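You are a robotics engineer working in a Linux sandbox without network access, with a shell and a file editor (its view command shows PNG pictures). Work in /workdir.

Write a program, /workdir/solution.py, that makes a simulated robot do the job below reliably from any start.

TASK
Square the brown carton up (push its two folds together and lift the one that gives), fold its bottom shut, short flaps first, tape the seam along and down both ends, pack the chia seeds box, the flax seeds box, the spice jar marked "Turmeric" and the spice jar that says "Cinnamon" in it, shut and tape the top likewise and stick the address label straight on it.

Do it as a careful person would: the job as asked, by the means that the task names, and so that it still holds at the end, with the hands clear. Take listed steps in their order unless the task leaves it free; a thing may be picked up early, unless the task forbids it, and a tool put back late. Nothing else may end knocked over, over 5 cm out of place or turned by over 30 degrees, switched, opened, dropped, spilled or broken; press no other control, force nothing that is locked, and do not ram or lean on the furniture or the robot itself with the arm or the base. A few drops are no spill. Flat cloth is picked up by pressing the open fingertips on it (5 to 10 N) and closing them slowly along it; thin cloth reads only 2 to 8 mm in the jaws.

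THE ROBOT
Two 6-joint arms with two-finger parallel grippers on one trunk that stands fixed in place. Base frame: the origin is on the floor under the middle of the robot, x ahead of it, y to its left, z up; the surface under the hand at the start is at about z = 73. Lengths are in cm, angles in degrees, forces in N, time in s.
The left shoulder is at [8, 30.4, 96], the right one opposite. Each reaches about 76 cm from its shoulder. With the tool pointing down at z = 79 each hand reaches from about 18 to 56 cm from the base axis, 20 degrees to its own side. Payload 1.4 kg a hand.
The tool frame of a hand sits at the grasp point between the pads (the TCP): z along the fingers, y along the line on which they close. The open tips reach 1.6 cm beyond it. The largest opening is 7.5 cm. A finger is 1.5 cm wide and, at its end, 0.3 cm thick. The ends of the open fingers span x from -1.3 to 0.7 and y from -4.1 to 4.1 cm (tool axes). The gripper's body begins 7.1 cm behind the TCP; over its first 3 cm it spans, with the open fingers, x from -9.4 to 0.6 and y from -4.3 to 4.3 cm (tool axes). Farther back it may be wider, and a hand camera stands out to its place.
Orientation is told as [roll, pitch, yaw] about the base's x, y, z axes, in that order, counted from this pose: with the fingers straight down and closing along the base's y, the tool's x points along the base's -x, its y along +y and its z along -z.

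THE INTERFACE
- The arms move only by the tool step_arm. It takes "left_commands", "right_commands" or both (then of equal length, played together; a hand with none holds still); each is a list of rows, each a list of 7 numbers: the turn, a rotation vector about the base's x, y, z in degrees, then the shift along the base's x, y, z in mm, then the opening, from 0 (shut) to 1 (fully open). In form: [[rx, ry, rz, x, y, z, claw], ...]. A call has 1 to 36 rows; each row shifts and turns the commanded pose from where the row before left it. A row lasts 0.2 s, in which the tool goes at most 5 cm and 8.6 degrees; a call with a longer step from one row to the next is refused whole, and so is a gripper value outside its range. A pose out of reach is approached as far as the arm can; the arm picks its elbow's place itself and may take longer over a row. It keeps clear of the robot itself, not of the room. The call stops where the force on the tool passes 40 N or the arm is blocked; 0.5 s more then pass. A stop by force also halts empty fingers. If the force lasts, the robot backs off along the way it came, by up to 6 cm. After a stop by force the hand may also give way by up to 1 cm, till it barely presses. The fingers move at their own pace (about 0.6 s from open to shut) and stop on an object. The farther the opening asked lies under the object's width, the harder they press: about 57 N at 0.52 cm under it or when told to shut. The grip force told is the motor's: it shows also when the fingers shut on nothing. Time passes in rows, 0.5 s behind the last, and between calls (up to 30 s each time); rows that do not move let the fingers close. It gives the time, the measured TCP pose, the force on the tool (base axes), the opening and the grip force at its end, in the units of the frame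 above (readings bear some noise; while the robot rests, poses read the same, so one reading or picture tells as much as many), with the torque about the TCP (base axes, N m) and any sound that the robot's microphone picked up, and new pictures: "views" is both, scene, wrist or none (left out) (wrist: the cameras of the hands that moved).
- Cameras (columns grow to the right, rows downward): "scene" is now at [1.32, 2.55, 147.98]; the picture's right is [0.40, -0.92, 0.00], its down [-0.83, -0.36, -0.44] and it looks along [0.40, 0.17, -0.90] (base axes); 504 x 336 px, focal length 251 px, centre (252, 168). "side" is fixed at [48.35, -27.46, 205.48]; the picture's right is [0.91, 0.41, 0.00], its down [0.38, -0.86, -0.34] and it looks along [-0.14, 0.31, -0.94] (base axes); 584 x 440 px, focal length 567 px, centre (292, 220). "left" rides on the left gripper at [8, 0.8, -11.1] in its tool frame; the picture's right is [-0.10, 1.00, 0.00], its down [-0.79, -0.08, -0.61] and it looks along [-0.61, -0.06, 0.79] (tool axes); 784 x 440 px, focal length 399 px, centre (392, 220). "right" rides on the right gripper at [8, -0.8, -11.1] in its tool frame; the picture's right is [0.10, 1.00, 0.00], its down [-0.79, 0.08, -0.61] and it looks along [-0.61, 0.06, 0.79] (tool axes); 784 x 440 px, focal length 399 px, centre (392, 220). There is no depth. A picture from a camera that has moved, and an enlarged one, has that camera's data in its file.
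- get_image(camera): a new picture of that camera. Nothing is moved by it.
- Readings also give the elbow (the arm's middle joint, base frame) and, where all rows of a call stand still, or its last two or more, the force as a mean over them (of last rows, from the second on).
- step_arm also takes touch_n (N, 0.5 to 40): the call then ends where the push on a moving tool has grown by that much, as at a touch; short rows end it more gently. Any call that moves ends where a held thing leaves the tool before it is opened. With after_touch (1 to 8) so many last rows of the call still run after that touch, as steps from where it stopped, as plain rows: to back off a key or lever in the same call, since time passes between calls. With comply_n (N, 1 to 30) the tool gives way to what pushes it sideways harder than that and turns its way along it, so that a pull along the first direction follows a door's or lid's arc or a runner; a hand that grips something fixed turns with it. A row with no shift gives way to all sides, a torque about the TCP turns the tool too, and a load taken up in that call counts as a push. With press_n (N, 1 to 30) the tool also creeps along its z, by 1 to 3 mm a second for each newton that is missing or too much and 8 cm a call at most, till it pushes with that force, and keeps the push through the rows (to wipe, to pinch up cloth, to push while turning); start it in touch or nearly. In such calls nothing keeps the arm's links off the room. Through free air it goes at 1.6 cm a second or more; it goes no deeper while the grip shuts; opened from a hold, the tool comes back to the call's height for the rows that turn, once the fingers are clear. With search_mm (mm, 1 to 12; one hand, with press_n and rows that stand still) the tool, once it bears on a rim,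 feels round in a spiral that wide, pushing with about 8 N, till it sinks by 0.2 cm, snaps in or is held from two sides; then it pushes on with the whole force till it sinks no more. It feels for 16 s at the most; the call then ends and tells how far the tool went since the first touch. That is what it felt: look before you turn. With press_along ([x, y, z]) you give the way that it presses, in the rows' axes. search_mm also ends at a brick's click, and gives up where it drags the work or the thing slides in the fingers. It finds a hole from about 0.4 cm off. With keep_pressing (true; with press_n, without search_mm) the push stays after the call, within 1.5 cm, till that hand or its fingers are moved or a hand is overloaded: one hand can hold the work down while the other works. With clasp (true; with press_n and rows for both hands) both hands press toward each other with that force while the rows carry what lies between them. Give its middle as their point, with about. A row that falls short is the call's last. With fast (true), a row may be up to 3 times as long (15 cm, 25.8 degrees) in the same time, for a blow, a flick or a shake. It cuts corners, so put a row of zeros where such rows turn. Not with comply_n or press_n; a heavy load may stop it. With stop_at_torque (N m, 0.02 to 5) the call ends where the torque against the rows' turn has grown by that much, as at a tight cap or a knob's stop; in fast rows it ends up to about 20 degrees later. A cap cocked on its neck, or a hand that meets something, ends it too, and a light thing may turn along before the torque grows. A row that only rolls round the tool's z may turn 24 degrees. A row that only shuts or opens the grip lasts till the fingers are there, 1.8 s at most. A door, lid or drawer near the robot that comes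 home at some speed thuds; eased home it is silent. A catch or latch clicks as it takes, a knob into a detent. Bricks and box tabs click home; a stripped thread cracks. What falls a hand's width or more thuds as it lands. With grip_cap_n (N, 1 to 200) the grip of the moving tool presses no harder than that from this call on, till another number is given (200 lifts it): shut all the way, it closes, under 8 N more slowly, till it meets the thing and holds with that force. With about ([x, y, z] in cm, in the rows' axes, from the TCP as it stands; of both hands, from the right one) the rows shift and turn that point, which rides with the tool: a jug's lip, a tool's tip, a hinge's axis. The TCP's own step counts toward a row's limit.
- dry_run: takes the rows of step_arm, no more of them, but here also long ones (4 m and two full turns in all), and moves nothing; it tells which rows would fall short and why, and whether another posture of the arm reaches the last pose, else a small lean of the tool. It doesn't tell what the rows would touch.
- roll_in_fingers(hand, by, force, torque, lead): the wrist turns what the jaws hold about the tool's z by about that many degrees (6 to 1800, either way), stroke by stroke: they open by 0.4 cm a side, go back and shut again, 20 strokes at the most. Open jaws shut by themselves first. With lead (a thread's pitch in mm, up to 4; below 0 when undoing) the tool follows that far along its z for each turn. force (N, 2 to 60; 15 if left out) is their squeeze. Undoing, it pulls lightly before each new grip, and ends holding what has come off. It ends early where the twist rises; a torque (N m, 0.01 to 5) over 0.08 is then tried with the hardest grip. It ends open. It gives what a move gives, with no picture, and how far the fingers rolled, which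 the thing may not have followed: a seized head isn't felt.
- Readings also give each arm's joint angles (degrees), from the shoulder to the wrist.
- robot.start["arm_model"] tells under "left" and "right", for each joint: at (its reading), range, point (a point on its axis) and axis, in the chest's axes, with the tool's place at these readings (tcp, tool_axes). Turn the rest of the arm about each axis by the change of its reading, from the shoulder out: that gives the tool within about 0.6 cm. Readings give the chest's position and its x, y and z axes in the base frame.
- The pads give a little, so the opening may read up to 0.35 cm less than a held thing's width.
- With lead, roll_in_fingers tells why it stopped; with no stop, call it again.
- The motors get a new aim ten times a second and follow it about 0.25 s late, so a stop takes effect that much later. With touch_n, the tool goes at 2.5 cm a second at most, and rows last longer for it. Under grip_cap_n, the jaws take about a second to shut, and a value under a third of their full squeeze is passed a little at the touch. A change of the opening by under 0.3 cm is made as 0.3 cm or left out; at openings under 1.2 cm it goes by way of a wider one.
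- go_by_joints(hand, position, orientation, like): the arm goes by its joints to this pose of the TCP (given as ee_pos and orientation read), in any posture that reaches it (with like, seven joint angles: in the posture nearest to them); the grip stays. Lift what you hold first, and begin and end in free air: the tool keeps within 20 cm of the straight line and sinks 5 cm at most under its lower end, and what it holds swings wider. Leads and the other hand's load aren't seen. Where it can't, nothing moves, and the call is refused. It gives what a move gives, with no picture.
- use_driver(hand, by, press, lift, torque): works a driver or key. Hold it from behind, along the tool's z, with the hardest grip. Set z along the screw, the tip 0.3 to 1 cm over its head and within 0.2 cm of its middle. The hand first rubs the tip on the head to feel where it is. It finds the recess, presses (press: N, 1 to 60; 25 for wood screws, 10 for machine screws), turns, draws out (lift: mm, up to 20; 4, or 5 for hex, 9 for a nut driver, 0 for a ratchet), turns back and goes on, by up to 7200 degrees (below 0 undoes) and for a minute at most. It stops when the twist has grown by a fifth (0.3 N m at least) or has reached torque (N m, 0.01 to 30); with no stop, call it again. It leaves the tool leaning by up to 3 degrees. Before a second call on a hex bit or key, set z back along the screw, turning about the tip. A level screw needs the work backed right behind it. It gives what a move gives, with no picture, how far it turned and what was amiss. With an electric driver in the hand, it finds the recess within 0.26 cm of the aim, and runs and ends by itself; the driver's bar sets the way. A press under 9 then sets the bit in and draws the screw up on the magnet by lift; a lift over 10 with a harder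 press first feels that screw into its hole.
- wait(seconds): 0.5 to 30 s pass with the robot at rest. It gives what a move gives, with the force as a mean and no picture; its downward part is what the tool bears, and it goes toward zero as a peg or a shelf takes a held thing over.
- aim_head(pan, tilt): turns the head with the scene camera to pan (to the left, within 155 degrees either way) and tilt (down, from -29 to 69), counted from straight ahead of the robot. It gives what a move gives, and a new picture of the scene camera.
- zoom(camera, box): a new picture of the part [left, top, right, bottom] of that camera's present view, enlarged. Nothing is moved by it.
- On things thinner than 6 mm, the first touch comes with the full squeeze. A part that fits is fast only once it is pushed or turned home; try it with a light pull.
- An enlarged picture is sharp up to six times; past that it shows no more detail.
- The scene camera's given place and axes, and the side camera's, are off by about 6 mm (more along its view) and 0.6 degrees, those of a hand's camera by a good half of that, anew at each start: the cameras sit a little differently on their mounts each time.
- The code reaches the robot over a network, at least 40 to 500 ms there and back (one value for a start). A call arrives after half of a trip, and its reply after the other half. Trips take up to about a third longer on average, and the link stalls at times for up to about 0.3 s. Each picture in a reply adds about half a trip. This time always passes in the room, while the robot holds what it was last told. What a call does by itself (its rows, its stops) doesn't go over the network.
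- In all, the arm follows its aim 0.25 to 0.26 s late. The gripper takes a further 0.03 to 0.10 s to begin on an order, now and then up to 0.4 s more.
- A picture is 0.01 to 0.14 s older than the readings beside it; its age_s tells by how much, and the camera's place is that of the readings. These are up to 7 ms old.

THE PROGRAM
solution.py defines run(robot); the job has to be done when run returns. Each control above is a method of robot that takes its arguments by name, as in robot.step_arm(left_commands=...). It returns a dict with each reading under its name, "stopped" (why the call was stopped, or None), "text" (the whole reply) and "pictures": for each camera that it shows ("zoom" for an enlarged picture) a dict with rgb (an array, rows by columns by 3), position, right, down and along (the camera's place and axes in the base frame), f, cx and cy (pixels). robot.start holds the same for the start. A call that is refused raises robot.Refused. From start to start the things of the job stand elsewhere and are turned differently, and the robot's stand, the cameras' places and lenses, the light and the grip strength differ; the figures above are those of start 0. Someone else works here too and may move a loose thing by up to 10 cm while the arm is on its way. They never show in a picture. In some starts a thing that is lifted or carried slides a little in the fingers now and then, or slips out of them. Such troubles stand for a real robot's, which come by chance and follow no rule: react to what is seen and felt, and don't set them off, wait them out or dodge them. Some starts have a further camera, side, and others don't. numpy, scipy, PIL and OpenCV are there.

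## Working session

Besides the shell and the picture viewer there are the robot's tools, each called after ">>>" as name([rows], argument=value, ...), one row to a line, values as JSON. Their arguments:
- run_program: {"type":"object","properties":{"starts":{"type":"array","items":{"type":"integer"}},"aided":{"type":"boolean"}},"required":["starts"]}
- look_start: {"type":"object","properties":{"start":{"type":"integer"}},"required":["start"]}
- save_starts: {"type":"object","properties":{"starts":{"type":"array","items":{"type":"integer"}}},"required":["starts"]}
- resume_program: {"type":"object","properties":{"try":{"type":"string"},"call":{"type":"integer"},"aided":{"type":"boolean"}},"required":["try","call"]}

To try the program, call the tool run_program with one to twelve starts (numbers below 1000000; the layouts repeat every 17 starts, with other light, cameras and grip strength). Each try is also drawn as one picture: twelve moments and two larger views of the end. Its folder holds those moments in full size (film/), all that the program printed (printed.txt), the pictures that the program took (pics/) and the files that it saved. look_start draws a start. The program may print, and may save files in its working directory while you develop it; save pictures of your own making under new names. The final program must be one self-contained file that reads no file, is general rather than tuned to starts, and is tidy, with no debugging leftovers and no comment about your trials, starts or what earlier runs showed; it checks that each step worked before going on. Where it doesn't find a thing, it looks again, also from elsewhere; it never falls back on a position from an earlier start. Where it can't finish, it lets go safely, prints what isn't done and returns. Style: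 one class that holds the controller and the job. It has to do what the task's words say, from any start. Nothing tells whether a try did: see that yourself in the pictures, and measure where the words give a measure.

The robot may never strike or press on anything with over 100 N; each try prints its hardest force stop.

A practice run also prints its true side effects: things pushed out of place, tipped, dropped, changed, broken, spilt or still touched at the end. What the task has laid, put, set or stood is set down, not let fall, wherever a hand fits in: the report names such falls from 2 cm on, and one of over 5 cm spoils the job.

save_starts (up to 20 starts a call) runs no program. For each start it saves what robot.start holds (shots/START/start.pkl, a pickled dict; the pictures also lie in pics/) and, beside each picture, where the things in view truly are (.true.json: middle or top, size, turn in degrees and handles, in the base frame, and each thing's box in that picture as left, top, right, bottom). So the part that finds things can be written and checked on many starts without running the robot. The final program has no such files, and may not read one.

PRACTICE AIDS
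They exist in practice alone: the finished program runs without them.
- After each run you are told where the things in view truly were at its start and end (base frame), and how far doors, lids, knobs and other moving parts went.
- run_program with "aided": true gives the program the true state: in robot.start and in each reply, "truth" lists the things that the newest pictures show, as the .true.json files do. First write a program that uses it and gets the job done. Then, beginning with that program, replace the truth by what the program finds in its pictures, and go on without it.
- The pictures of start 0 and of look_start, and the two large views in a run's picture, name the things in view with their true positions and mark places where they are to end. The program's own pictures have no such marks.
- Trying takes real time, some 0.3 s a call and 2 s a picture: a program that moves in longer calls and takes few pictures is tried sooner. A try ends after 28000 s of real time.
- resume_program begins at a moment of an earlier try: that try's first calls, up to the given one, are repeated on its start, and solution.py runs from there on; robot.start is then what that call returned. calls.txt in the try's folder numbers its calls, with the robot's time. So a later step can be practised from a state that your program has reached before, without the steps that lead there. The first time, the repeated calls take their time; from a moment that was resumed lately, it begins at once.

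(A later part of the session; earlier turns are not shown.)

>>> resume_program(try="032_start3", call=101, aided=true)

```text
start 3: the program ran to its end; ended at 247 s after 21 calls; force stops 0; side effects: none; picture: runs/033_start3/film.png
truly, at the start (base frame, cm): brown carton middle [47.2, -14.4, 73.2], turned -86.0 degrees; chia seeds box middle [43.1, 16.8, 77.2], turned -76.0 degrees; brown carton inside top [43.0, -14.6, 79.8], turned -86.0 degrees; flax seeds box middle [45.0, 6.3, 77.2], turned -85.0 degrees; spice jar middle [34.7, 15.1, 77.0], turned -70.0 degrees; spice jar middle [36.6, 4.7, 77.0], turned -88.0 degrees; address label middle [53.9, 13.5, 81.0], turned -80.0 degrees; lid middle [34.7, 15.1, 79.9], turned -70.0 degrees; lid middle [36.6, 4.7, 79.9], turned -88.0 degrees; brown carton left bottom flap middle [39.3, -12.3, 73.8], turned to 0.0 degrees (shut 90.0, open 0.0); brown carton front bottom flap middle [39.1, -14.9, 73.2], turned to 0.0 degrees (shut 90.0, open 0.0); parcel parts tray middle [47.9, 12.4, 73.4], turned -80.0 degrees; brown carton left wall middle [47.1, -11.9, 73.8], turned to 2.0 degrees (shut 90.0, open 0.0); brown carton back bottom flap middle [39.9, -27.8, 74.0], turned to 0.0 degrees (shut 90.0, open 0.0); label feeder middle [57.7, 14.1, 77.2], turned -80.0 degrees; brown carton back wall middle [48.0, -27.3, 74.0], turned to 178.0 degrees (shut 90.0, open 0.0)
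truly, at the end (base frame, cm): brown carton middle [33.8, -12.5, 84.4], turned -100.0 degrees; chia seeds box middle [43.1, 16.8, 77.2], turned -76.0 degrees; brown carton inside top [40.4, -13.7, 88.6], turned -100.0 degrees; flax seeds box middle [45.0, 6.4, 77.2], turned -83.0 degrees; spice jar middle [34.7, 15.1, 77.0], turned -70.0 degrees; spice jar middle [36.6, 4.7, 77.0], turned -88.0 degrees; address label middle [53.9, 13.5, 81.0], turned -80.0 degrees; brown carton right bottom flap middle [39.4, -19.7, 88.9], turned to 88.0 degrees (shut 90.0, open 0.0); brown carton front bottom flap middle [35.8, -12.8, 91.9], turned to 36.4 degrees (shut 90.0, open 0.0); brown carton back bottom flap middle [44.8, -15.0, 91.7], turned to 39.7 degrees (shut 90.0, open 0.0); brown carton left bottom flap middle [41.3, -8.1, 88.9], turned to 87.9 degrees (shut 90.0, open 0.0); brown carton right wall middle [38.7, -23.0, 84.4], turned to 87.4 degrees (shut 90.0, open 0.0); brown carton left wall middle [42.0, -4.9, 84.4], turned to 87.4 degrees (shut 90.0, open 0.0); brown carton back wall middle [46.9, -15.4, 84.3], turned to 92.6 degrees (shut 90.0, open 0.0); lid middle [36.6, 4.7, 79.9], turned -88.0 degrees; brown carton right top flap middle [38.6, -22.9, 76.6], turned to 0.2 degrees (shut 90.0, open 0.0)
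truly, parts that move: brown carton left bottom flap turns from 90 (shut) to 0 (open) degrees: 0 at the start, 0 to 143.9 on the way, 87.9 at the end; brown carton front bottom flap turns from 90 (shut) to 0 (open) degrees: 0 at the start, -0.6 to 65.8 on the way, 36.4 at the end; brown carton left wall turns from 90 (shut) to 0 (open) degrees: 2 at the start, 2 to 91.1 on the way, 87.4 at the end; brown carton back bottom flap turns from 90 (shut) to 0 (open) degrees: 0 at the start, 0 to 75.4 on the way, 39.7 at the end; brown carton back wall turns from 90 (shut) to 0 (open) degrees: 178 at the start, 88.9 to 178 on the way, 92.6 at the end; brown carton right bottom flap turns from 90 (shut) to 0 (open) degrees: -0 at the start, -0 to 141 on the way, 88 at the end; brown carton right wall turns from 90 (shut) to 0 (open) degrees: 88 at the start, 87.1 to 91.1 on the way, 87.4 at the end; brown carton left top flap turns from 90 (shut) to 0 (open) degrees: 0 at the start, 0 to 0 on the way, -0 at the end
[104] 20 [ 32.7 -13.2 94. ] [ 42.4 -13.7 93.9] [-6.6 0.5 1.6] [ 6.8 -0.8 2. ]  C=[30.8, -13.3, 84.4] yaw -96.0 tilt 90 backB=23 frontB=21 leftB=86 rightB=85 rightW=91
[106] 30 [ 33.3 -13.3 93.7] [ 42. -13.7 93.6] [-5.4 1.3 3.3] [ 5.9 -0.1 3.2]  C=[30.8, -13.3, 84.4] yaw -96.0 tilt 90 backB=30 frontB=29 leftB=86 rightB=85 rightW=91
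[108] 45 [ 34.3 -13.3 92.8] [ 40.8 -13.8 92.7] [-5.4 -0.3 4.5] [ 5.9 -0.6 3.9]  C=[30.8, -13.2, 84.4] yaw -96.0 tilt 90 backB=49 frontB=47 leftB=86 rightB=86 rightW=90
[110] 60 [ 34.8 -13.4 91.8] [ 39.6 -13.9 91.5] [-2.6 -1.3 5.9] [1.3 0.5 4.6]  C=[30.8, -13.2, 84.4] yaw -96.0 tilt 90 backB=73 frontB=61 leftB=88 rightB=88 rightW=90
[112] 75 [ 35.2 -12.9 91. ] [ 38.2 -14.6 90.4] [-3.1 0.3 9.4] [1.3 2.1 5.4]  C=[31.8, -12.8, 84.4] yaw -96.0 tilt 90 backB=75 frontB=66 frontT=-4 leftB=89 rightB=89 rightW=87
[114] 90 [ 34.2 -13.  90. ] [ 39.4 -14.7 90.3] [-3.5 0.1 9.8] [0. 1.2 8.5]  C=[32.8, -12.9, 84.3] yaw -96.0 tilt 91 backB=74 backT=17 frontB=65 frontT=-11 leftB=89 rightB=89 rightW=87
[116] 100 [ 33.7 -13.2 89.4] [ 40.1 -14.8 90.3] [-3.8 0.4 10. ] [-0.9 1.3 11. ]  C=[33.4, -13.0, 84.3] yaw -96.0 tilt 91 backB=73 backT=20 frontB=65 frontT=-12 leftB=89 rightB=89 rightW=88
[121] long free [35.8 -6.2 96.8] [ 39.5 -21.1 96.9] [ 1.3 -0.6 -0.4] [ 2.1 -0.6 0. ]  C=[33.8, -12.5, 84.4] yaw -100.0 tilt 90 backB=40 frontB=36 leftB=88 rightB=88 rightW=87
```

```bash
cd /workdir; ./last zoom 3 .8
```

```text
runs/033_start3
```

View /workdir/view/a.png

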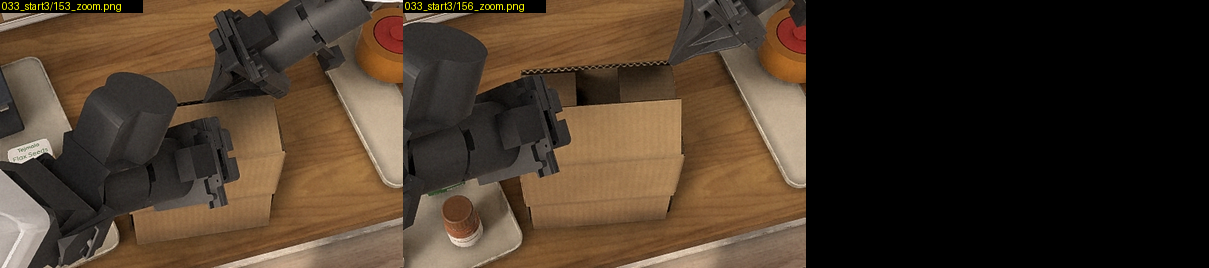

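```bash
cd /workdir
cat > exp/e17.py <<'E'
def run(robot):
    b=Bot(robot); b.tr=[]
    c=np.array([37.6,-13.7,89.2]); ya=math.radians(-86); e=np.array([math.cos(ya),math.sin(ya),0]); n=np.cross(Z,e)
    R={h:b.cmd[h][1] for h in ('left','right')}
    at=lambda h,T,F=(0,0,0):(T-1.6*R[h][:,2],R[h],np.array(F,float))
    sg={'left':-1,'right':1}; H=list(sg); S=lambda a:math.sin(math.radians(a)); C=lambda a:math.cos(math.radians(a))
    rad=lambda a: np.interp(a,[30,90],[5.3,4.0])
    def arc(out,half,a,r,dz=0): return c+dz*Z+out*half+r*(-S(a)*out+C(a)*Z)+1.05*C(a)*out+.45*S(a)*Z
    nf=lambda out,a,M: -M/rad(a)*min(1,a/20)*(C(a)*out+S(a)*Z)
    lo=lambda h,a: arc(sg[h]*n,6.5,a,rad(a))
    want={'left':frame(S(55)*e-C(55)*Z+.35*n,x=n),'right':frame(-Z,x=-n)}
    b.path({h:[at(h,tipof(b,h)+sg[h]*5*e+2*Z)] for h in H})
    for h in H: R[h]=near(b,h,[lo(h,a) for a in (-25,0,90)]+[lo(h,-25)+4*Z],want[h],3)
    b.go('left',*at('left',lo('left',-25)+5*Z-5*e)[:2]); b.go('right',*at('right',lo('right',-25)+4*Z)[:2],g=1)
    b.path({h:[at(h,lo(h,-25)+4*Z),at(h,lo(h,-25))] for h in H},hold=1)
    for seg in ((0,10,20,30),(45,),(60,),(75,),(90,)):
        b.path({h:[at(h,lo(h,a),nf(sg[h]*n,a,33)) for a in seg] for h in H},step=1,hold=1); walls(b,seg[-1])
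    b.call('wait',seconds=7); b.snap(c)
    b.path({h:[at(h,lo(h,90)),at(h,lo(h,60)),at(h,lo(h,35)+1*Z),at(h,lo(h,35)+4*Z+sg[h]*3*e)] for h in H},step=1.5,hold=1); walls(b,'long free'); b.snap(c); b.save()
    b.by('left',-12*e+4*Z)
    G=rot(Z,1); gc=np.array([48.7,-49.9,76.4]); t=20
    Rl=rot(Y,-t)@DOWN@np.diag([-1,-1,1]); tcp=np.array([-5.8,-2.0,-.2]); piv=np.array([2,.5,0])
    for a in range(0,60,2):
        if b.joints('right',gc+G@tcp,rot(Z,a)@G@Rl)[1]>4: break
    print('swivel',a); G2=rot(Z,a)@G; Rg=G2@Rl; pg=gc+G@tcp; gc2=gc+G@piv-G2@piv
    b.go('right',[40,-45,99]); b.swing('right',pg+12*Z,Rg); b.go('right',pg+4*Z,hold=1)
    b.go('right',pg,step=1,hold=1)
    b.go('right',g=.65,hold=2); b.go('right',gc2+G2@tcp,g=.5,step=.7,hold=1)
    b.go('right',g=0,hold=5,views='wrist'); b.show('shut',['right']); b.snap(gc); T=b.truth('red tape gun')[0]; print(T)
    G2=rot(Z,T['yaw']); gc2=np.array(T['centre'])
    p,Rr=b.pose('right'); b.mem['gR']=Rr.T@G2; b.mem['gp']=Rr.T@(gc2-p)
    b.carry('right',4.5,Rr.T@(gc2+G2@[1,0,0]-p))
    b.by('right',10*Z,step=1.5,hold=1); b.by('right',14*Z-5*X,step=2); b.show('lifted',['right']); b.save()
E
./mk exp/e17.py 032_start3 101
```

```text
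(no output)
```

>>> resume_program(try="032_start3", call=101, aided=true)

```text
start 3: the program ran to its end; ended at 278 s after 32 calls; force stops 0; side effects: kit gun is still touched; picture: runs/034_start3/film.png
truly, at the start (base frame, cm): brown carton middle [47.2, -14.4, 73.2], turned -86.0 degrees; chia seeds box middle [43.1, 16.8, 77.2], turned -76.0 degrees; brown carton inside top [43.0, -14.6, 79.8], turned -86.0 degrees; flax seeds box middle [45.0, 6.3, 77.2], turned -85.0 degrees; spice jar middle [34.7, 15.1, 77.0], turned -70.0 degrees; spice jar middle [36.6, 4.7, 77.0], turned -88.0 degrees; address label middle [53.9, 13.5, 81.0], turned -80.0 degrees; lid middle [34.7, 15.1, 79.9], turned -70.0 degrees; lid middle [36.6, 4.7, 79.9], turned -88.0 degrees; brown carton left bottom flap middle [39.3, -12.3, 73.8], turned to 0.0 degrees (shut 90.0, open 0.0); brown carton front bottom flap middle [39.1, -14.9, 73.2], turned to 0.0 degrees (shut 90.0, open 0.0); parcel parts tray middle [47.9, 12.4, 73.4], turned -80.0 degrees; brown carton left wall middle [47.1, -11.9, 73.8], turned to 2.0 degrees (shut 90.0, open 0.0); brown carton back bottom flap middle [39.9, -27.8, 74.0], turned to 0.0 degrees (shut 90.0, open 0.0); label feeder middle [57.7, 14.1, 77.2], turned -80.0 degrees; brown carton back wall middle [48.0, -27.3, 74.0], turned to 178.0 degrees (shut 90.0, open 0.0)
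truly, at the end (base frame, cm): brown carton middle [36.5, -10.7, 84.4], turned -123.0 degrees; chia seeds box middle [43.1, 16.8, 77.2], turned -76.0 degrees; brown carton inside top [42.1, -14.3, 88.6], turned -123.0 degrees; flax seeds box middle [45.0, 6.4, 77.2], turned -83.0 degrees; spice jar middle [34.7, 15.1, 77.0], turned -70.0 degrees; spice jar middle [36.6, 4.7, 77.0], turned -88.0 degrees; address label middle [53.9, 13.5, 81.0], turned -80.0 degrees; red tape gun middle [44.1, -50.8, 99.7], turned 25.0 degrees; brown carton front bottom flap middle [36.6, -10.7, 92.5], turned to 1.3 degrees (shut 90.0, open 0.0); lid middle [36.6, 4.7, 79.9], turned -88.0 degrees; brown carton left bottom flap middle [45.6, -9.2, 88.9], turned to 88.5 degrees (shut 90.0, open 0.0); lid middle [34.7, 15.1, 79.9], turned -70.0 degrees; brown carton back bottom flap middle [45.8, -16.0, 91.2], turned to 52.9 degrees (shut 90.0, open 0.0); brown carton right bottom flap middle [39.0, -18.9, 89.1], turned to 84.8 degrees (shut 90.0, open 0.0); parcel fittings tray middle [48.9, -50.4, 73.4], turned -89.0 degrees; brown carton front top flap middle [36.5, -10.7, 76.3], turned to -0.1 degrees (shut 90.0, open 0.0)
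truly, parts that move: brown carton left bottom flap turns from 90 (shut) to 0 (open) degrees: 0 at the start, 0 to 90 on the way, 88.5 at the end; brown carton front bottom flap turns from 90 (shut) to 0 (open) degrees: 0 at the start, -0.6 to 14 on the way, 1.3 at the end; brown carton left wall turns from 90 (shut) to 0 (open) degrees: 2 at the start, 2 to 92.6 on the way, 92.6 at the end; brown carton back bottom flap turns from 90 (shut) to 0 (open) degrees: 0 at the start, 0 to 90.4 on the way, 52.9 at the end; brown carton back wall turns from 90 (shut) to 0 (open) degrees: 178 at the start, 87.4 to 178 on the way, 87.4 at the end; brown carton right bottom flap turns from 90 (shut) to 0 (open) degrees: 84.6 at the start, 84.6 to 90 on the way, 84.8 at the end; brown carton right wall turns from 90 (shut) to 0 (open) degrees: 88 at the start, 88 to 92.6 on the way, 92.6 at the end; brown carton left top flap turns from 90 (shut) to 0 (open) degrees: 0 at the start, 0 to 0 on the way, 0 at the end
  near right [  9.72 -11.38  -3.89]
[107] 30 [ 31.3 -13.6 92.1] [ 43.2 -13.6 93.9] [-9.1 1.4 1.7] [7.7 0.3 2.2]  C=[30.8, -13.2, 84.4] yaw -92.0 tilt 90 backB=18 backT=2 frontB=14 leftB=86 rightB=85 rightW=88
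[109] 45 [ 31.6 -11.8 87.7] [ 42.6 -13.8 92.9] [-5.5 0.6 0.7] [6.6 0.3 4.3]  C=[31.9, -12.8, 84.4] yaw -97.0 tilt 90 backB=42 leftB=86 rightB=85 rightW=90
[111] 60 [ 32.7 -10.4 85.4] [ 40.9 -14.3 91.4] [-2.7 0.5 0.4] [ 4. -1. 4.]  C=[32.9, -11.9, 84.4] yaw -108.0 tilt 90 backB=70 leftB=89 rightB=88 rightW=92
[113] 75 [32.8 -9.7 83.5] [ 40.6 -14.3 90.2] [-2.7 0.5 1.3] [ 4.4 -0.3 5.4]  C=[32.9, -11.8, 84.4] yaw -109.0 tilt 90 backB=86 frontT=2 leftB=90 rightB=89 rightW=92
[115] 90 [32.5 -9.7 82.1] [ 40.7 -14.2 89.8] [-0.8 0.1 -0.1] [ 0.9 -0.3 9. ]  C=[32.9, -11.8, 84.4] yaw -109.0 tilt 90 backB=90 frontT=2 leftB=90 rightB=90 rightW=92
[120] long free [ 33.1 -11.1 97.5] [ 42.1 -16.4 97.2] [ 0.9 -0.8 -0.7] [-0.4 -0.2 -0.4]  C=[36.5, -10.7, 84.4] yaw -123.0 tilt 90 backB=53 leftB=88 rightB=85 rightW=93
swivel 24
[129] shut |r p 44.3 -54.3 76.3 dp -0.3 0.6 0.1 dR 2 F -1.9 2.6 0.7 w 2.18
{'name': 'red tape gun', 'centre': [48.9, -50.1, 76.4], 'size': [30.7, 12.5, 5.8], 'yaw': 24.0, 'tilt': 1, 'foot_top_z': [73.5, 79.4], 'handles': [[41.1, -55.5, 76.4]]}
[133] lifted |r p 39.8 -54.7 99.8 dp 0.1 0.2 -0.4 dR 1 F 0.1 0.4 -6.2 w 2.18
```

```bash
cd /workdir; ./last zoom 3 .8
```

```text
runs/034_start3
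```

View /workdir/view/a.png

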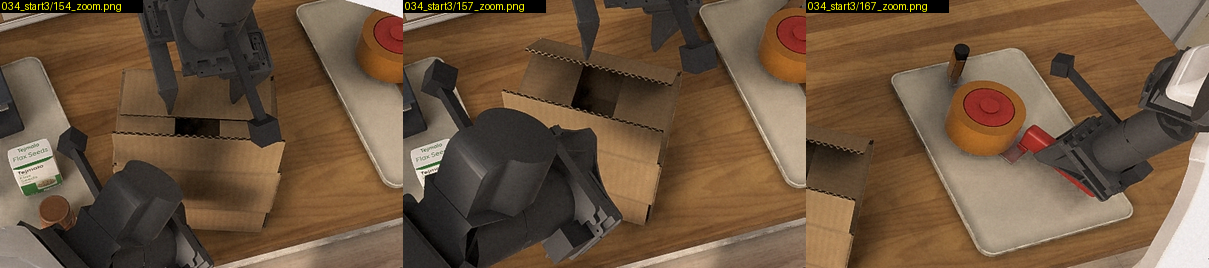

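```bash
cd /workdir
cat > exp/e18.py <<'E'
def run(robot):
    b=Bot(robot); b.tr=[]; h='right'
    b.path({k:[(b.cmd[k][0]+12*Z,b.cmd[k][1])] for k in ('left','right')}); b.go('left',[25,25,98],DOWN)
    def test(tag,P,R,d,N=15):
        at=lambda T,F=(0,0,0):(T-1.6*R[:,2],R,np.array(F,float))
        b.path({h:[at(P+8*Z),at(P+2*Z)]},grip={h:0}); b.path({h:[at(P),at(P,-N*Z)]},step=1,hold=1)
        out=[]
        for s in (1,-1):
            b.path({h:[at(P+s*4*d,-N*Z+s*N*.35*d)]},step=.7); f=b.force(h); out.append((round(f@d,1),round(f[2],1),round((tipof(b,h)-P)@d,1)))
        print(tag,out)
        T=tipof(b,h); b.path({h:[at(T,-N*Z),at(T),at(T+8*Z)]})
    P=np.array([29,-22,73.1])
    test('vertical',P,DOWN,Y)
    test('outer face',P,rot(X,30)@rot(Y,-5)@DOWN,Y)
    test('x edge',P,rot(Y,-25)@DOWN,Y)
    test('carton',np.array([47,-22,74.1]),rot(Y,-5)@DOWN,X)
E
./mk exp/e18.py 010_start3 15
```

```text
(no output)
```

>>> resume_program(try="010_start3", call=15, aided=false)

```text
start 3: the program ran to its end; ended at 81 s after 22 calls; force stops 1, the hardest at 46 N; side effects: none; picture: runs/035_start3/film.png
truly, at the start (base frame, cm): brown carton middle [47.2, -14.4, 73.2], turned -86.0 degrees; chia seeds box middle [43.1, 16.8, 77.2], turned -76.0 degrees; brown carton inside top [43.0, -14.6, 79.8], turned -86.0 degrees; flax seeds box middle [45.0, 6.3, 77.2], turned -85.0 degrees; spice jar middle [34.7, 15.1, 77.0], turned -70.0 degrees; spice jar middle [36.6, 4.7, 77.0], turned -88.0 degrees; address label middle [53.9, 13.5, 81.0], turned -80.0 degrees; lid middle [34.7, 15.1, 79.9], turned -70.0 degrees; lid middle [36.6, 4.7, 79.9], turned -88.0 degrees; brown carton left bottom flap middle [39.3, -12.3, 73.8], turned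 to 0.0 degrees (shut 90.0, open 0.0); brown carton front bottom flap middle [39.1, -14.9, 73.2], turned to 0.0 degrees (shut 90.0, open 0.0); parcel parts tray middle [47.9, 12.4, 73.4], turned -80.0 degrees; brown carton left wall middle [47.1, -11.9, 73.8], turned to 2.0 degrees (shut 90.0, open 0.0); brown carton back bottom flap middle [39.9, -27.8, 74.0], turned to 0.0 degrees (shut 90.0, open 0.0); label feeder middle [57.7, 14.1, 77.2], turned -80.0 degrees; brown carton back wall middle [48.0, -27.3, 74.0], turned to 178.0 degrees (shut 90.0, open 0.0)
truly, at the end (base frame, cm): brown carton middle [45.5, -14.2, 73.2], turned -87.0 degrees; chia seeds box middle [43.1, 16.8, 77.2], turned -76.0 degrees; brown carton inside top [41.3, -14.4, 79.8], turned -87.0 degrees; flax seeds box middle [45.0, 6.3, 77.2], turned -85.0 degrees; spice jar middle [34.7, 15.1, 77.0], turned -70.0 degrees; spice jar middle [36.6, 4.7, 77.0], turned -88.0 degrees; address label middle [53.9, 13.5, 81.0], turned -80.0 degrees; brown carton back wall middle [46.3, -27.1, 74.0], turned to 178.0 degrees (shut 90.0, open 0.0); brown carton back bottom flap middle [38.2, -27.6, 74.0], turned to 0.0 degrees (shut 90.0, open 0.0); brown carton left wall middle [45.4, -11.6, 73.8], turned to 2.0 degrees (shut 90.0, open 0.0); brown carton front bottom flap middle [37.4, -14.6, 73.2], turned to 0.0 degrees (shut 90.0, open 0.0); brown carton back top flap middle [54.4, -26.6, 74.0], turned to 0.0 degrees (shut 90.0, open 0.0); brown carton left bottom flap middle [37.6, -12.1, 73.8], turned to 0.0 degrees (shut 90.0, open 0.0); brown carton front top flap middle [53.6, -13.7, 73.2], turned to 0.0 degrees (shut 90.0, open 0.0); brown carton left top flap middle [53.1, -11.2, 73.8],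 turned to 0.0 degrees (shut 90.0, open 0.0); lid middle [34.7, 15.1, 79.9], turned -70.0 degrees
truly, parts that move: brown carton left bottom flap turns from 90 (shut) to 0 (open) degrees: 0 at the start, 0 to 0 on the way, 0 at the end; brown carton front bottom flap turns from 90 (shut) to 0 (open) degrees: 0 at the start, 0 to 0 on the way, 0 at the end; brown carton left wall turns from 90 (shut) to 0 (open) degrees: 2 at the start, 2 to 2 on the way, 2 at the end; brown carton back bottom flap turns from 90 (shut) to 0 (open) degrees: 0 at the start, 0 to 0 on the way, 0 at the end; brown carton back wall turns from 90 (shut) to 0 (open) degrees: 178 at the start, 178 to 178 on the way, 178 at the end; brown carton left top flap turns from 90 (shut) to 0 (open) degrees: 0 at the start, 0 to 0 on the way, 0 at the end; brown carton back top flap turns from 90 (shut) to 0 (open) degrees: 0 at the start, 0 to 0 on the way, 0 at the end; brown carton front top flap turns from 90 (shut) to 0 (open) degrees: 0 at the start, 0 to 0 on the way, 0 at the end
vertical [(np.float64(-14.2), np.float64(13.8), np.float64(0.5)), (np.float64(11.8), np.float64(9.4), np.float64(-0.9))]
outer face [(np.float64(0.4), np.float64(-0.7), np.float64(0.0)), (np.float64(10.8), np.float64(11.2), np.float64(-2.7))]
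x edge [(np.float64(-1.6), np.float64(1.1), np.float64(0.1)), (np.float64(0.0), np.float64(1.1), np.float64(0.1))]
carton [(np.float64(-3.8), np.float64(17.2), np.float64(2.9)), (np.float64(5.5), np.float64(14.2), np.float64(-2.4))]
```

```bash
cd /workdir
grep -n -i "stop" runs/035_start3/calls.txt | head; sed -n 16,40p runs/035_start3/calls.txt | tr '\n' ';'; ls runs/035_start3/film runs/034_start3/film; python3 tools/mont.py view/a.png 3 .85 $(ls runs/034_start3/film/*.png | head -3) $(ls runs/035_start3/film/*.png | sed -n '5p;6p;8p')
```

```text
16 26.6 s step_arm;17 30.0 s step_arm;18 33.0 s step_arm;19 35.6 s step_arm;20 38.0 s step_arm;21 42.0 s step_arm;22 45.4 s step_arm;23 47.6 s step_arm;24 50.2 s step_arm;25 52.8 s step_arm;26 56.2 s step_arm;27 59.4 s step_arm;28 61.6 s step_arm;29 62.6 s step_arm;30 63.6 s step_arm;31 64.6 s step_arm;32 65.6 s step_arm;33 68.2 s step_arm;34 70.9 s step_arm;35 73.3 s step_arm;36 77.3 s step_arm;37 80.5 s step_arm;runs/034_start3/film:
00_216s.png
01_216s.png
02_230s.png
03_230s.png
04_232s.png
05_234s.png
06_238s.png
07_246s.png
08_250s.png
09_264s.png
10_278s.png
11_278s.png

runs/035_start3/film:
00_0s.png
01_7s.png
02_19s.png
03_25s.png
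04_30s.png
05_36s.png
06_48s.png
07_53s.png
08_59s.png
09_65s.png
10_77s.png
11_81s.png
```

View /workdir/view/a.png

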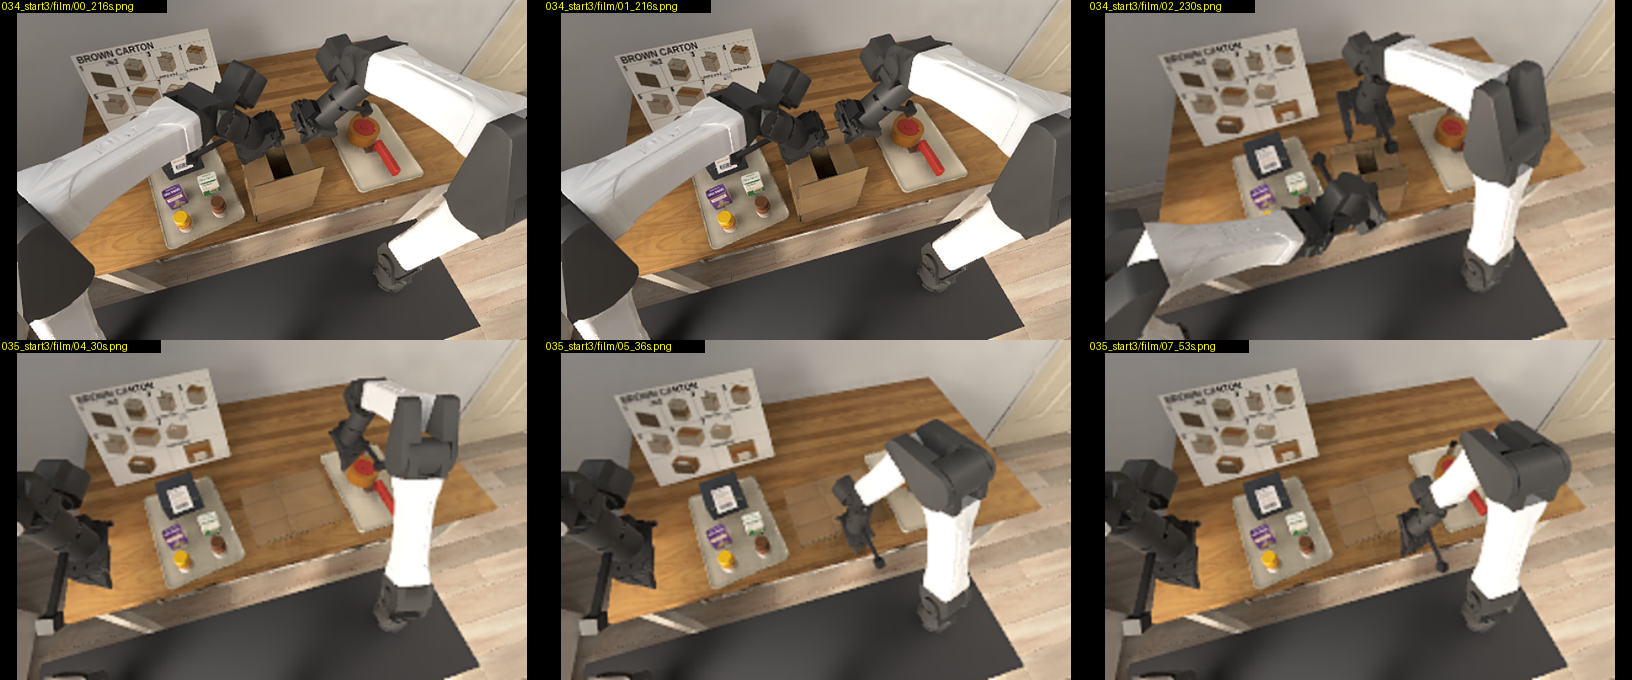

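```bash
cd /workdir; python3 - <<'E'
s=open('exp/e17.py').read()
s=s.replace("'left':frame(S(55)*e-C(55)*Z+.35*n,x=n)","'left':frame(S(53)*e-C(53)*Z+.4*n,x=-e)")
s=s.replace("""    for seg in ((0,10,20,30),(45,),(60,),(75,),(90,)):
        b.path({h:[at(h,lo(h,a),nf(sg[h]*n,a,33)) for a in seg] for h in H},step=1,hold=1); walls(b,seg[-1])
""","""    cor={h:lo(h,-25)-tipof(b,h) for h in H}; print(cor)
    for a in (0,10,20,30,40,50,60,70,80,90):
        b.path({h:[at(h,lo(h,a)+cor[h],nf(sg[h]*n,a,35))] for h in H},step=1,hold=1)
        for h in H:
            cor[h]=cor[h]+.6*(lo(h,a)-tipof(b,h)); cor[h]*=min(1,1.5/np.linalg.norm(cor[h]))
        if a%30==0: walls(b,a); print(cor)
""")
open('exp/e17.py','w').write(s)
E
./mk exp/e17.py 032_start3 101
```

```text
(no output)
```

>>> resume_program(try="032_start3", call=101, aided=true)

```text
start 3: the program ran to its end; ended at 281 s after 36 calls; force stops 0; side effects: kit gun is still touched; picture: runs/036_start3/film.png
truly, at the start (base frame, cm): brown carton middle [47.2, -14.4, 73.2], turned -86.0 degrees; chia seeds box middle [43.1, 16.8, 77.2], turned -76.0 degrees; brown carton inside top [43.0, -14.6, 79.8], turned -86.0 degrees; flax seeds box middle [45.0, 6.3, 77.2], turned -85.0 degrees; spice jar middle [34.7, 15.1, 77.0], turned -70.0 degrees; spice jar middle [36.6, 4.7, 77.0], turned -88.0 degrees; address label middle [53.9, 13.5, 81.0], turned -80.0 degrees; lid middle [34.7, 15.1, 79.9], turned -70.0 degrees; lid middle [36.6, 4.7, 79.9], turned -88.0 degrees; brown carton left bottom flap middle [39.3, -12.3, 73.8], turned to 0.0 degrees (shut 90.0, open 0.0); brown carton front bottom flap middle [39.1, -14.9, 73.2], turned to 0.0 degrees (shut 90.0, open 0.0);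 parcel parts tray middle [47.9, 12.4, 73.4], turned -80.0 degrees; brown carton left wall middle [47.1, -11.9, 73.8], turned to 2.0 degrees (shut 90.0, open 0.0); brown carton back bottom flap middle [39.9, -27.8, 74.0], turned to 0.0 degrees (shut 90.0, open 0.0); label feeder middle [57.7, 14.1, 77.2], turned -80.0 degrees; brown carton back wall middle [48.0, -27.3, 74.0], turned to 178.0 degrees (shut 90.0, open 0.0)
truly, at the end (base frame, cm): brown carton middle [24.0, -13.7, 83.8], turned -98.0 degrees; chia seeds box middle [43.1, 16.8, 77.2], turned -76.0 degrees; brown carton inside top [30.4, -14.7, 88.3], turned -98.0 degrees; flax seeds box middle [45.0, 6.4, 77.2], turned -83.0 degrees; spice jar middle [34.7, 15.1, 77.0], turned -70.0 degrees; spice jar middle [36.6, 4.7, 77.0], turned -88.0 degrees; address label middle [53.9, 13.5, 81.0], turned -80.0 degrees; red tape gun middle [44.0, -50.9, 99.7], turned 25.0 degrees; brown carton left bottom flap middle [31.3, -8.9, 88.8], turned to 86.3 degrees (shut 90.0, open 0.0); brown carton left wall middle [32.0, -5.6, 84.2], turned to 89.9 degrees (shut 90.0, open 0.0); brown carton front bottom flap middle [25.9, -14.0, 91.2], turned to 42.2 degrees (shut 90.0, open 0.0); brown carton back bottom flap middle [36.4, -15.6, 92.5], turned to 8.4 degrees (shut 90.0, open 0.0); lid middle [36.6, 4.7, 79.9], turned -88.0 degrees; lid middle [34.7, 15.1, 79.9], turned -70.0 degrees; brown carton back wall middle [37.2, -15.7, 84.5], turned to 90.1 degrees (shut 90.0, open 0.0); brown carton right bottom flap middle [29.5, -20.5, 88.8], turned to 85.6 degrees (shut 90.0, open 0.0)
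truly, parts that move: brown carton left bottom flap turns from 90 (shut) to 0 (open) degrees: 0 at the start, 0 to 114.6 on the way, 86.3 at the end; brown carton front bottom flap turns from 90 (shut) to 0 (open) degrees: 0 at the start, -0.6 to 77.6 on the way, 42.2 at the end; brown carton left wall turns from 90 (shut) to 0 (open) degrees: 2 at the start, 2 to 90.7 on the way, 89.9 at the end; brown carton back bottom flap turns from 90 (shut) to 0 (open) degrees: 0 at the start, 0 to 21.5 on the way, 8.4 at the end; brown carton back wall turns from 90 (shut) to 0 (open) degrees: 178 at the start, 89.3 to 178 on the way, 90.1 at the end; brown carton right bottom flap turns from 90 (shut) to 0 (open) degrees: 84.6 at the start, 84.6 to 88.4 on the way, 85.6 at the end; brown carton right wall turns from 90 (shut) to 0 (open) degrees: 88 at the start, 88 to 90.7 on the way, 89.9 at the end; brown carton left top flap turns from 90 (shut) to 0 (open) degrees: 0 at the start, -1.2 to 1.4 on the way, -1.2 at the end
  near right [  9.72 -11.38  -3.89]
{'left': array([-0.12, -0.04, -0.34]), 'right': array([-0.07,  0.07,  0.24])}
[107] 0 [ 30. -13.9 94.1] [ 45.3 -13.1 94.5] [-1.4 0.9 -0.3] [2.2 0.5 0.6]  C=[30.4, -13.9, 84.4] yaw -88.0 tilt 90 leftB=86 rightB=85 rightW=88
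{'left': array([-0.05, -0.22, -0.11]), 'right': array([-0.15,  0.05,  0.23])}
[111] 30 [ 32.5 -13.8 93.6] [ 43. -13.4 94. ] [-7.7 2.  3.5] [ 7.6 -0.7 2.5]  C=[30.6, -13.9, 84.4] yaw -92.0 tilt 90 backB=18 frontB=25 leftB=86 rightB=85 rightW=91
{'left': array([ 0.31, -0.74,  0.65]), 'right': array([-0.31,  0.2 ,  0.32])}
[115] 60 [ 35.5 -11.9 90.1] [ 38. -14.1 90.9] [-2.1 1.3 1.4] [ 2.1 -0.2 1.8]  C=[23.7, -12.8, 83.9] yaw -97.0 tilt 88 backB=8 frontB=52 leftB=88 rightB=86 rightW=88
{'left': array([ 0.09, -0.96,  1.15]), 'right': array([0.11, 0.63, 0.88])}
[119] 90 [ 33.9 -12.1 86.9] [ 40.1 -13.6 88.7] [-0.6 0.1 5.8] [ 0.1 -0.2 -0.2]  C=[22.8, -12.8, 83.4] yaw -97.0 tilt 83 backB=8 frontB=77 leftB=114 rightB=88 rightW=88
{'left': array([ 0.35, -0.84,  1.19]), 'right': array([0.77, 0.35, 1.24])}
[124] long free [ 33.1 -11.  97.5] [ 42.2 -16.2 97.3] [-1.2 -0.9 0.8] [-0.4 -0.1 -0.1]  C=[24.0, -13.7, 83.8] yaw -98.0 tilt 87 backB=8 frontB=42 leftB=86 rightB=86 rightW=90
swivel 24
[133] shut |r p 44.4 -54.4 76.3 dp -0.3 0.5 0.1 dR 1 F -0.5 1.0 -0.3 w 2.18
{'name': 'red tape gun', 'centre': [48.9, -50.1, 76.4], 'size': [30.7, 12.5, 5.8], 'yaw': 25.0, 'tilt': 0, 'foot_top_z': [73.5, 79.3], 'handles': [[41.2, -55.6, 76.4]]}
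[137] lifted |r p 39.6 -54.8 99.8 dp -0.1 0.1 -0.4 dR 1 F -0.1 0.5 -5.5 w 2.18
```

```bash
cd /workdir; ./last zoom 3 .8
```

```text
runs/036_start3
```

View /workdir/view/a.png

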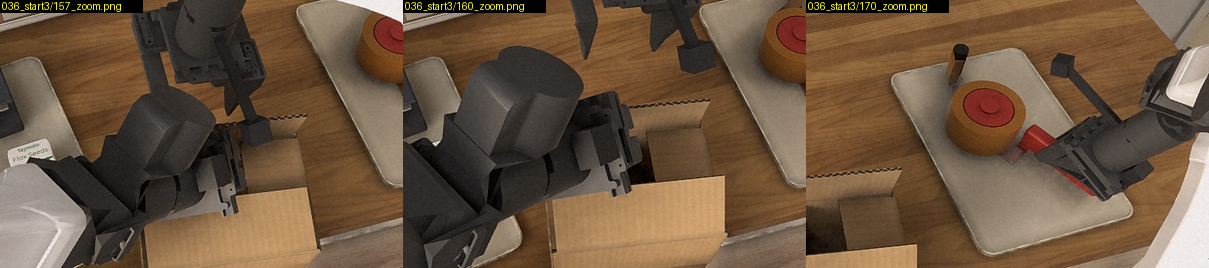

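```bash
cd /workdir
cat >> lib.py <<'E'
SG={'left':-1,'right':1}; H=list(SG)
def S(a): return math.sin(math.radians(a))
def C(a): return math.cos(math.radians(a))
def tipw(R,T,F=(0,0,0)):
    F=np.array(F,float); return T-1.6*R[:,2],R,np.r_[F,np.cross(1.6*R[:,2],F)/100]
def servo(b,steps,R,gain=.6,cap=1.5):
    """steps: list of {hand:(tip,force)}"""
    cor=b.mem.setdefault('cor',{})
    for st in steps:
        b.path({h:[tipw(R[h],T+np.array(cor.get(h,0*Z)),F)] for h,(T,F) in st.items()},step=1.2,hold=1)
        for h,(T,F) in st.items():
            v=np.array(cor.get(h,0*Z))+gain*(T-tipof(b,h)); cor[h]=v*min(1,cap/np.linalg.norm(v))
E
cat > exp/e19.py <<'E'
def run(robot):
    b=Bot(robot); b.tr=[]
    c=np.array([37.6,-14,89.2]); ya=math.radians(-87); e=np.array([math.cos(ya),math.sin(ya),0]); n=np.cross(Z,e)
    R={h:b.cmd[h][1] for h in H}; at=lambda h,T,F=(0,0,0):tipw(R[h],T,F)
    def arc(out,half,a,r,dz=0): return c+dz*Z+out*half+r*(-S(a)*out+C(a)*Z)+1.0*C(a)*out+.55*S(a)*Z
    def push(out,a,M,r):
        d=np.clip(90-a,-22,22); return -M/r/C(d)*min(1,a/18)*(C(a+d)*out+S(a+d)*Z)
    flat=lambda F:F*[1,1,0]
    sh=lambda h,a: arc(SG[h]*e,9,a,4.8,-.35); fs=lambda h,a:push(SG[h]*e,a,np.interp(a,[90,150],[23,16]),4.8)
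    for h in H: R[h]=near(b,h,[sh(h,a) for a in (-20,0,90,150)]+[c+SG[h]*5*e+9*Z],frame(-SG[h]*S(38)*e-C(38)*Z+.15*n,x=SG[h]*e))
    back=c-9.9*e-1.6*Z
    b.path({'left':[at('left',back-2*e)],'right':[at('right',sh('right',-25))]},hold=1)
    for seg in ((0,12,25),(40,55,70,85,100)):
        servo(b,[{'right':(sh('right',a),fs('right',a)),'left':(back,-flat(fs('right',a)))} for a in seg],R); walls(b,seg[-1])
    b.mem['cor']['left']=0*Z
    b.path({'left':[at('left',back-2*e),at('left',sh('left',-25))]},hold=1)
    for seg in ((0,12,25),(40,55,70,85,100)):
        servo(b,[{'left':(sh('left',a),fs('left',a)),'right':(sh('right',100),fs('right',100)-.6*flat(fs('left',a)))} for a in seg],R); walls(b,seg[-1])
    servo(b,[{h:(sh(h,a),fs(h,a)) for h in H} for a in (120,135,147)],R); walls(b,147)
    b.call('wait',seconds=6)
    b.path({h:[at(h,sh(h,a)) for a in (135,120,105,90,75)]+[at(h,c+SG[h]*6*e+9*Z)] for h in H},step=1.5,hold=1); walls(b,'short free'); b.mem['cor']={}; b.save()
    rad=lambda a: np.interp(a,[30,90],[4.9,4.0])
    lo=lambda h,a: arc(SG[h]*n,6.5,a,rad(a)); fl=lambda h,a:push(SG[h]*n,a,35,rad(a))
    back=c-7.2*n-1.3*Z
    R['left']=near(b,'left',[back,lo('left',-25),lo('left',90)],frame(S(53)*e-C(53)*Z+.45*n,x=-e)); R['right']=rot(e,14)@frame(-Z,x=-n)
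    b.path({'left':[at('left',c-10*n-5*e+8*Z),at('left',back-2*n)],'right':[at('right',lo('right',-30)+4*Z),at('right',lo('right',-30))]},hold=1,grip={'right':1})
    for seg in ((0,12,25),(40,55,70,82,90)):
        servo(b,[{'right':(lo('right',a),fl('right',a)),'left':(back,-flat(fl('right',a)))} for a in seg],R); walls(b,seg[-1])
    b.mem['cor']['left']=0*Z
    b.path({'left':[at('left',back-2*n),at('left',lo('left',-25))]},hold=1)
    for seg in ((0,12,25),(40,55,70,82,90)):
        servo(b,[{'left':(lo('left',a),fl('left',a)),'right':(lo('right',90),fl('right',90)-.8*flat(fl('left',a)))} for a in seg],R); walls(b,seg[-1])
    b.call('wait',seconds=6); b.snap(c)
    b.path({h:[at(h,lo(h,90)),at(h,lo(h,60)),at(h,lo(h,35)+1*Z),at(h,lo(h,35)+4*Z+SG[h]*3*e)] for h in H},step=1.5,hold=1); walls(b,'long free'); b.snap(c); b.save()
E
./mk exp/e19.py 029_start3 89
```

```text
(no output)
```

>>> resume_program(try="029_start3", call=89, aided=true)

```text
start 3: the program ran to its end; ended at 281 s after 57 calls; force stops 0; side effects: none; picture: runs/037_start3/film.png
truly, at the start (base frame, cm): brown carton middle [47.2, -14.4, 73.2], turned -86.0 degrees; chia seeds box middle [43.1, 16.8, 77.2], turned -76.0 degrees; brown carton inside top [43.0, -14.6, 79.8], turned -86.0 degrees; flax seeds box middle [45.0, 6.3, 77.2], turned -85.0 degrees; spice jar middle [34.7, 15.1, 77.0], turned -70.0 degrees; spice jar middle [36.6, 4.7, 77.0], turned -88.0 degrees; address label middle [53.9, 13.5, 81.0], turned -80.0 degrees; lid middle [34.7, 15.1, 79.9], turned -70.0 degrees; lid middle [36.6, 4.7, 79.9], turned -88.0 degrees; brown carton left bottom flap middle [39.3, -12.3, 73.8], turned to 0.0 degrees (shut 90.0, open 0.0); brown carton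 front bottom flap middle [39.1, -14.9, 73.2], turned to 0.0 degrees (shut 90.0, open 0.0); parcel parts tray middle [47.9, 12.4, 73.4], turned -80.0 degrees; brown carton left wall middle [47.1, -11.9, 73.8], turned to 2.0 degrees (shut 90.0, open 0.0); brown carton back bottom flap middle [39.9, -27.8, 74.0], turned to 0.0 degrees (shut 90.0, open 0.0); label feeder middle [57.7, 14.1, 77.2], turned -80.0 degrees; brown carton back wall middle [48.0, -27.3, 74.0], turned to 178.0 degrees (shut 90.0, open 0.0)
truly, at the end (base frame, cm): brown carton middle [29.8, -12.9, 73.4], turned -29.0 degrees; chia seeds box middle [43.1, 16.8, 77.2], turned -76.0 degrees; brown carton inside top [27.9, -16.4, 80.2], turned -29.0 degrees; flax seeds box middle [45.0, 6.4, 77.2], turned -83.0 degrees; spice jar middle [36.6, 4.8, 77.0], turned -88.0 degrees; address label middle [54.0, 13.5, 81.0], turned -80.0 degrees; brown carton back wall middle [37.8, -17.0, 83.2], turned to 133.7 degrees (shut 90.0, open 0.0); brown carton back top flap middle [41.7, -9.9, 82.8], turned to 1.2 degrees (shut 90.0, open 0.0); brown carton back bottom flap middle [33.8, -24.1, 83.5], turned to -0.7 degrees (shut 90.0, open 0.0); brown carton left wall middle [25.8, -10.5, 78.4], turned to 46.3 degrees (shut 90.0, open 0.0); brown carton right wall middle [41.8, -19.4, 78.2], turned to 46.3 degrees (shut 90.0, open 0.0); brown carton left top flap middle [29.6, -3.7, 78.2], turned to -0.4 degrees (shut 90.0, open 0.0); brown carton right top flap middle [45.6, -12.7, 77.8], turned to -1.0 degrees (shut 90.0, open 0.0); brown carton right bottom flap middle [38.0, -26.1, 78.5], turned to 1.0 degrees (shut 90.0, open 0.0); brown carton left bottom flap middle [22.4, -17.4, 78.4], turned to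 8.0 degrees (shut 90.0, open 0.0); lid middle [36.6, 4.8, 79.9], turned -88.0 degrees
truly, parts that move: brown carton left bottom flap turns from 90 (shut) to 0 (open) degrees: 0 at the start, 0 to 22.2 on the way, 8 at the end; brown carton front bottom flap turns from 90 (shut) to 0 (open) degrees: 0 at the start, -21.3 to 0 on the way, -5.4 at the end; brown carton left wall turns from 90 (shut) to 0 (open) degrees: 2 at the start, 2 to 88 on the way, 46.3 at the end; brown carton back bottom flap turns from 90 (shut) to 0 (open) degrees: 0 at the start, -9 to 0 on the way, -0.7 at the end; brown carton back wall turns from 90 (shut) to 0 (open) degrees: 178 at the start, 92 to 178 on the way, 133.7 at the end; brown carton right bottom flap turns from 90 (shut) to 0 (open) degrees: -0 at the start, -0 to 9.5 on the way, 1 at the end; brown carton right wall turns from 90 (shut) to 0 (open) degrees: 88 at the start, 17.7 to 88 on the way, 46.3 at the end; brown carton left top flap turns from 90 (shut) to 0 (open) degrees: 0 at the start, -0.4 to 1.2 on the way, -0.4 at the end
[94] 25 [37.2 -4.6 87.9] [ 37.7 -22.  92.9] [-0.2 2.4 0.7] [ 1.5 -2.8 1.1]  C=[33.4, -13.7, 84.4] yaw -70.0 tilt 90 leftB=7 rightB=9 rightW=68
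[100] 100 [37.2 -3.2 87.3] [ 38.9 -19.6 88.9] [-1.6 5.8 1.7] [ 1.9 -8.3 9. ]  C=[33.3, -10.8, 84.4] yaw -64.0 tilt 90 backB=-3 frontB=-15 leftB=16 rightB=8 rightW=54
[105] 25 [36.8 -6.4 93.2] [ 37.6 -17.3 88.7] [-0.3 3.4 1.3] [ 2. -2.5 6.5]  C=[30.2, -9.7, 84.4] yaw -47.0 tilt 85 backB=-4 frontB=-13 leftB=10 rightB=8 rightW=36
[111] 100 [ 39. -10.9 91. ] [ 37.2 -18.4 87.9] [ 0.  4.5 13.4] [-1.3 1. -0.6]  C=[33.7, -7.9, 84.4] yaw -70.0 tilt 90 backB=-5 frontB=-19 leftB=20 rightB=2 rightW=18
[115] 147 [ 39.6 -10.9 90.6] [ 38.1 -19.7 85.3] [-1.6 3.7 17.2] [-1. -0.1 1.4]  C=[34.0, -7.9, 84.4] yaw -70.0 tilt 90 backB=-9 backT=2 frontB=-21 leftB=22 rightB=6 rightW=18
[118] short free [37.5 -7.7 97.4] [ 37.6 -20.  97.7] [-0.7 0.9 -2.1] [-0.7 0.5 -1.2]  C=[29.7, -7.6, 89.6] yaw -63.0 tilt 81 backB=-9 frontB=-11 leftB=15 rightB=2 rightW=36
[123] 25 [ 32.5 -14.4 89.8] [ 40.1 -14.3 92.8] [-1.1 0.3 2.8] [-1.9 -1.  0.5]  C=[30.4, -10.2, 80.7] yaw -34.0 tilt 43 backB=-6 frontB=-10 frontT=2 leftB=12 rightW=27
[129] 90 [ 30.3 -15.3 89. ] [ 39.7 -14.  88.8] [-1.2 -1.2 3.3] [ 0.9 -0.1 0.2]  C=[29.3, -10.6, 79.5] yaw -37.0 tilt 36 backB=-7 frontB=-10 leftB=12 rightW=30
[134] 25 [ 32.4 -12.5 92.1] [ 38.6 -14.7 88.4] [-4.4 4.5 2.5] [ 2.9 -2.3 -2.4]  C=[28.9, -11.0, 78.9] yaw -38.0 tilt 31 frontB=-5 frontT=3 leftB=8 rightW=36
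[140] 90 [ 33. -13.4 87.8] [ 41.9 -15.  87.6] [-6.1 5.2 9.2] [ 8.3 -6.6 -8.3]  C=[29.8, -12.9, 73.4] yaw -29.0 tilt 2 frontT=2 leftB=8 rightW=46
[145] long free [ 33.1 -11.2 97.4] [ 42.3 -16.7 97.1] [-0.9 -1.5 0.8] [-0.5 0.3 -1.2]  C=[29.8, -12.9, 73.4] yaw -29.0 tilt 2 leftB=8 rightW=46
```

```bash
cd /workdir; python3 - <<'E'
s=open('exp/e19.py').read()
s=s[:s.index("    for seg in ((0,12,25),(40,55,70,85,100)):")]+"""    walls(b,'before'); b.snap(c,60)
    for a in (-10,0,6,12,18,25):
        servo(b,[{'right':(sh('right',a),fs('right',max(a,0))),'left':(back-max(0,-a)*.1*e,-flat(fs('right',max(a,0))))}],R); walls(b,a)
        if a in (0,12,25): b.snap(c,60)
"""
open('exp/e20.py','w').write(s)
E
./mk exp/e20.py 029_start3 89
```

```text
(no output)
```

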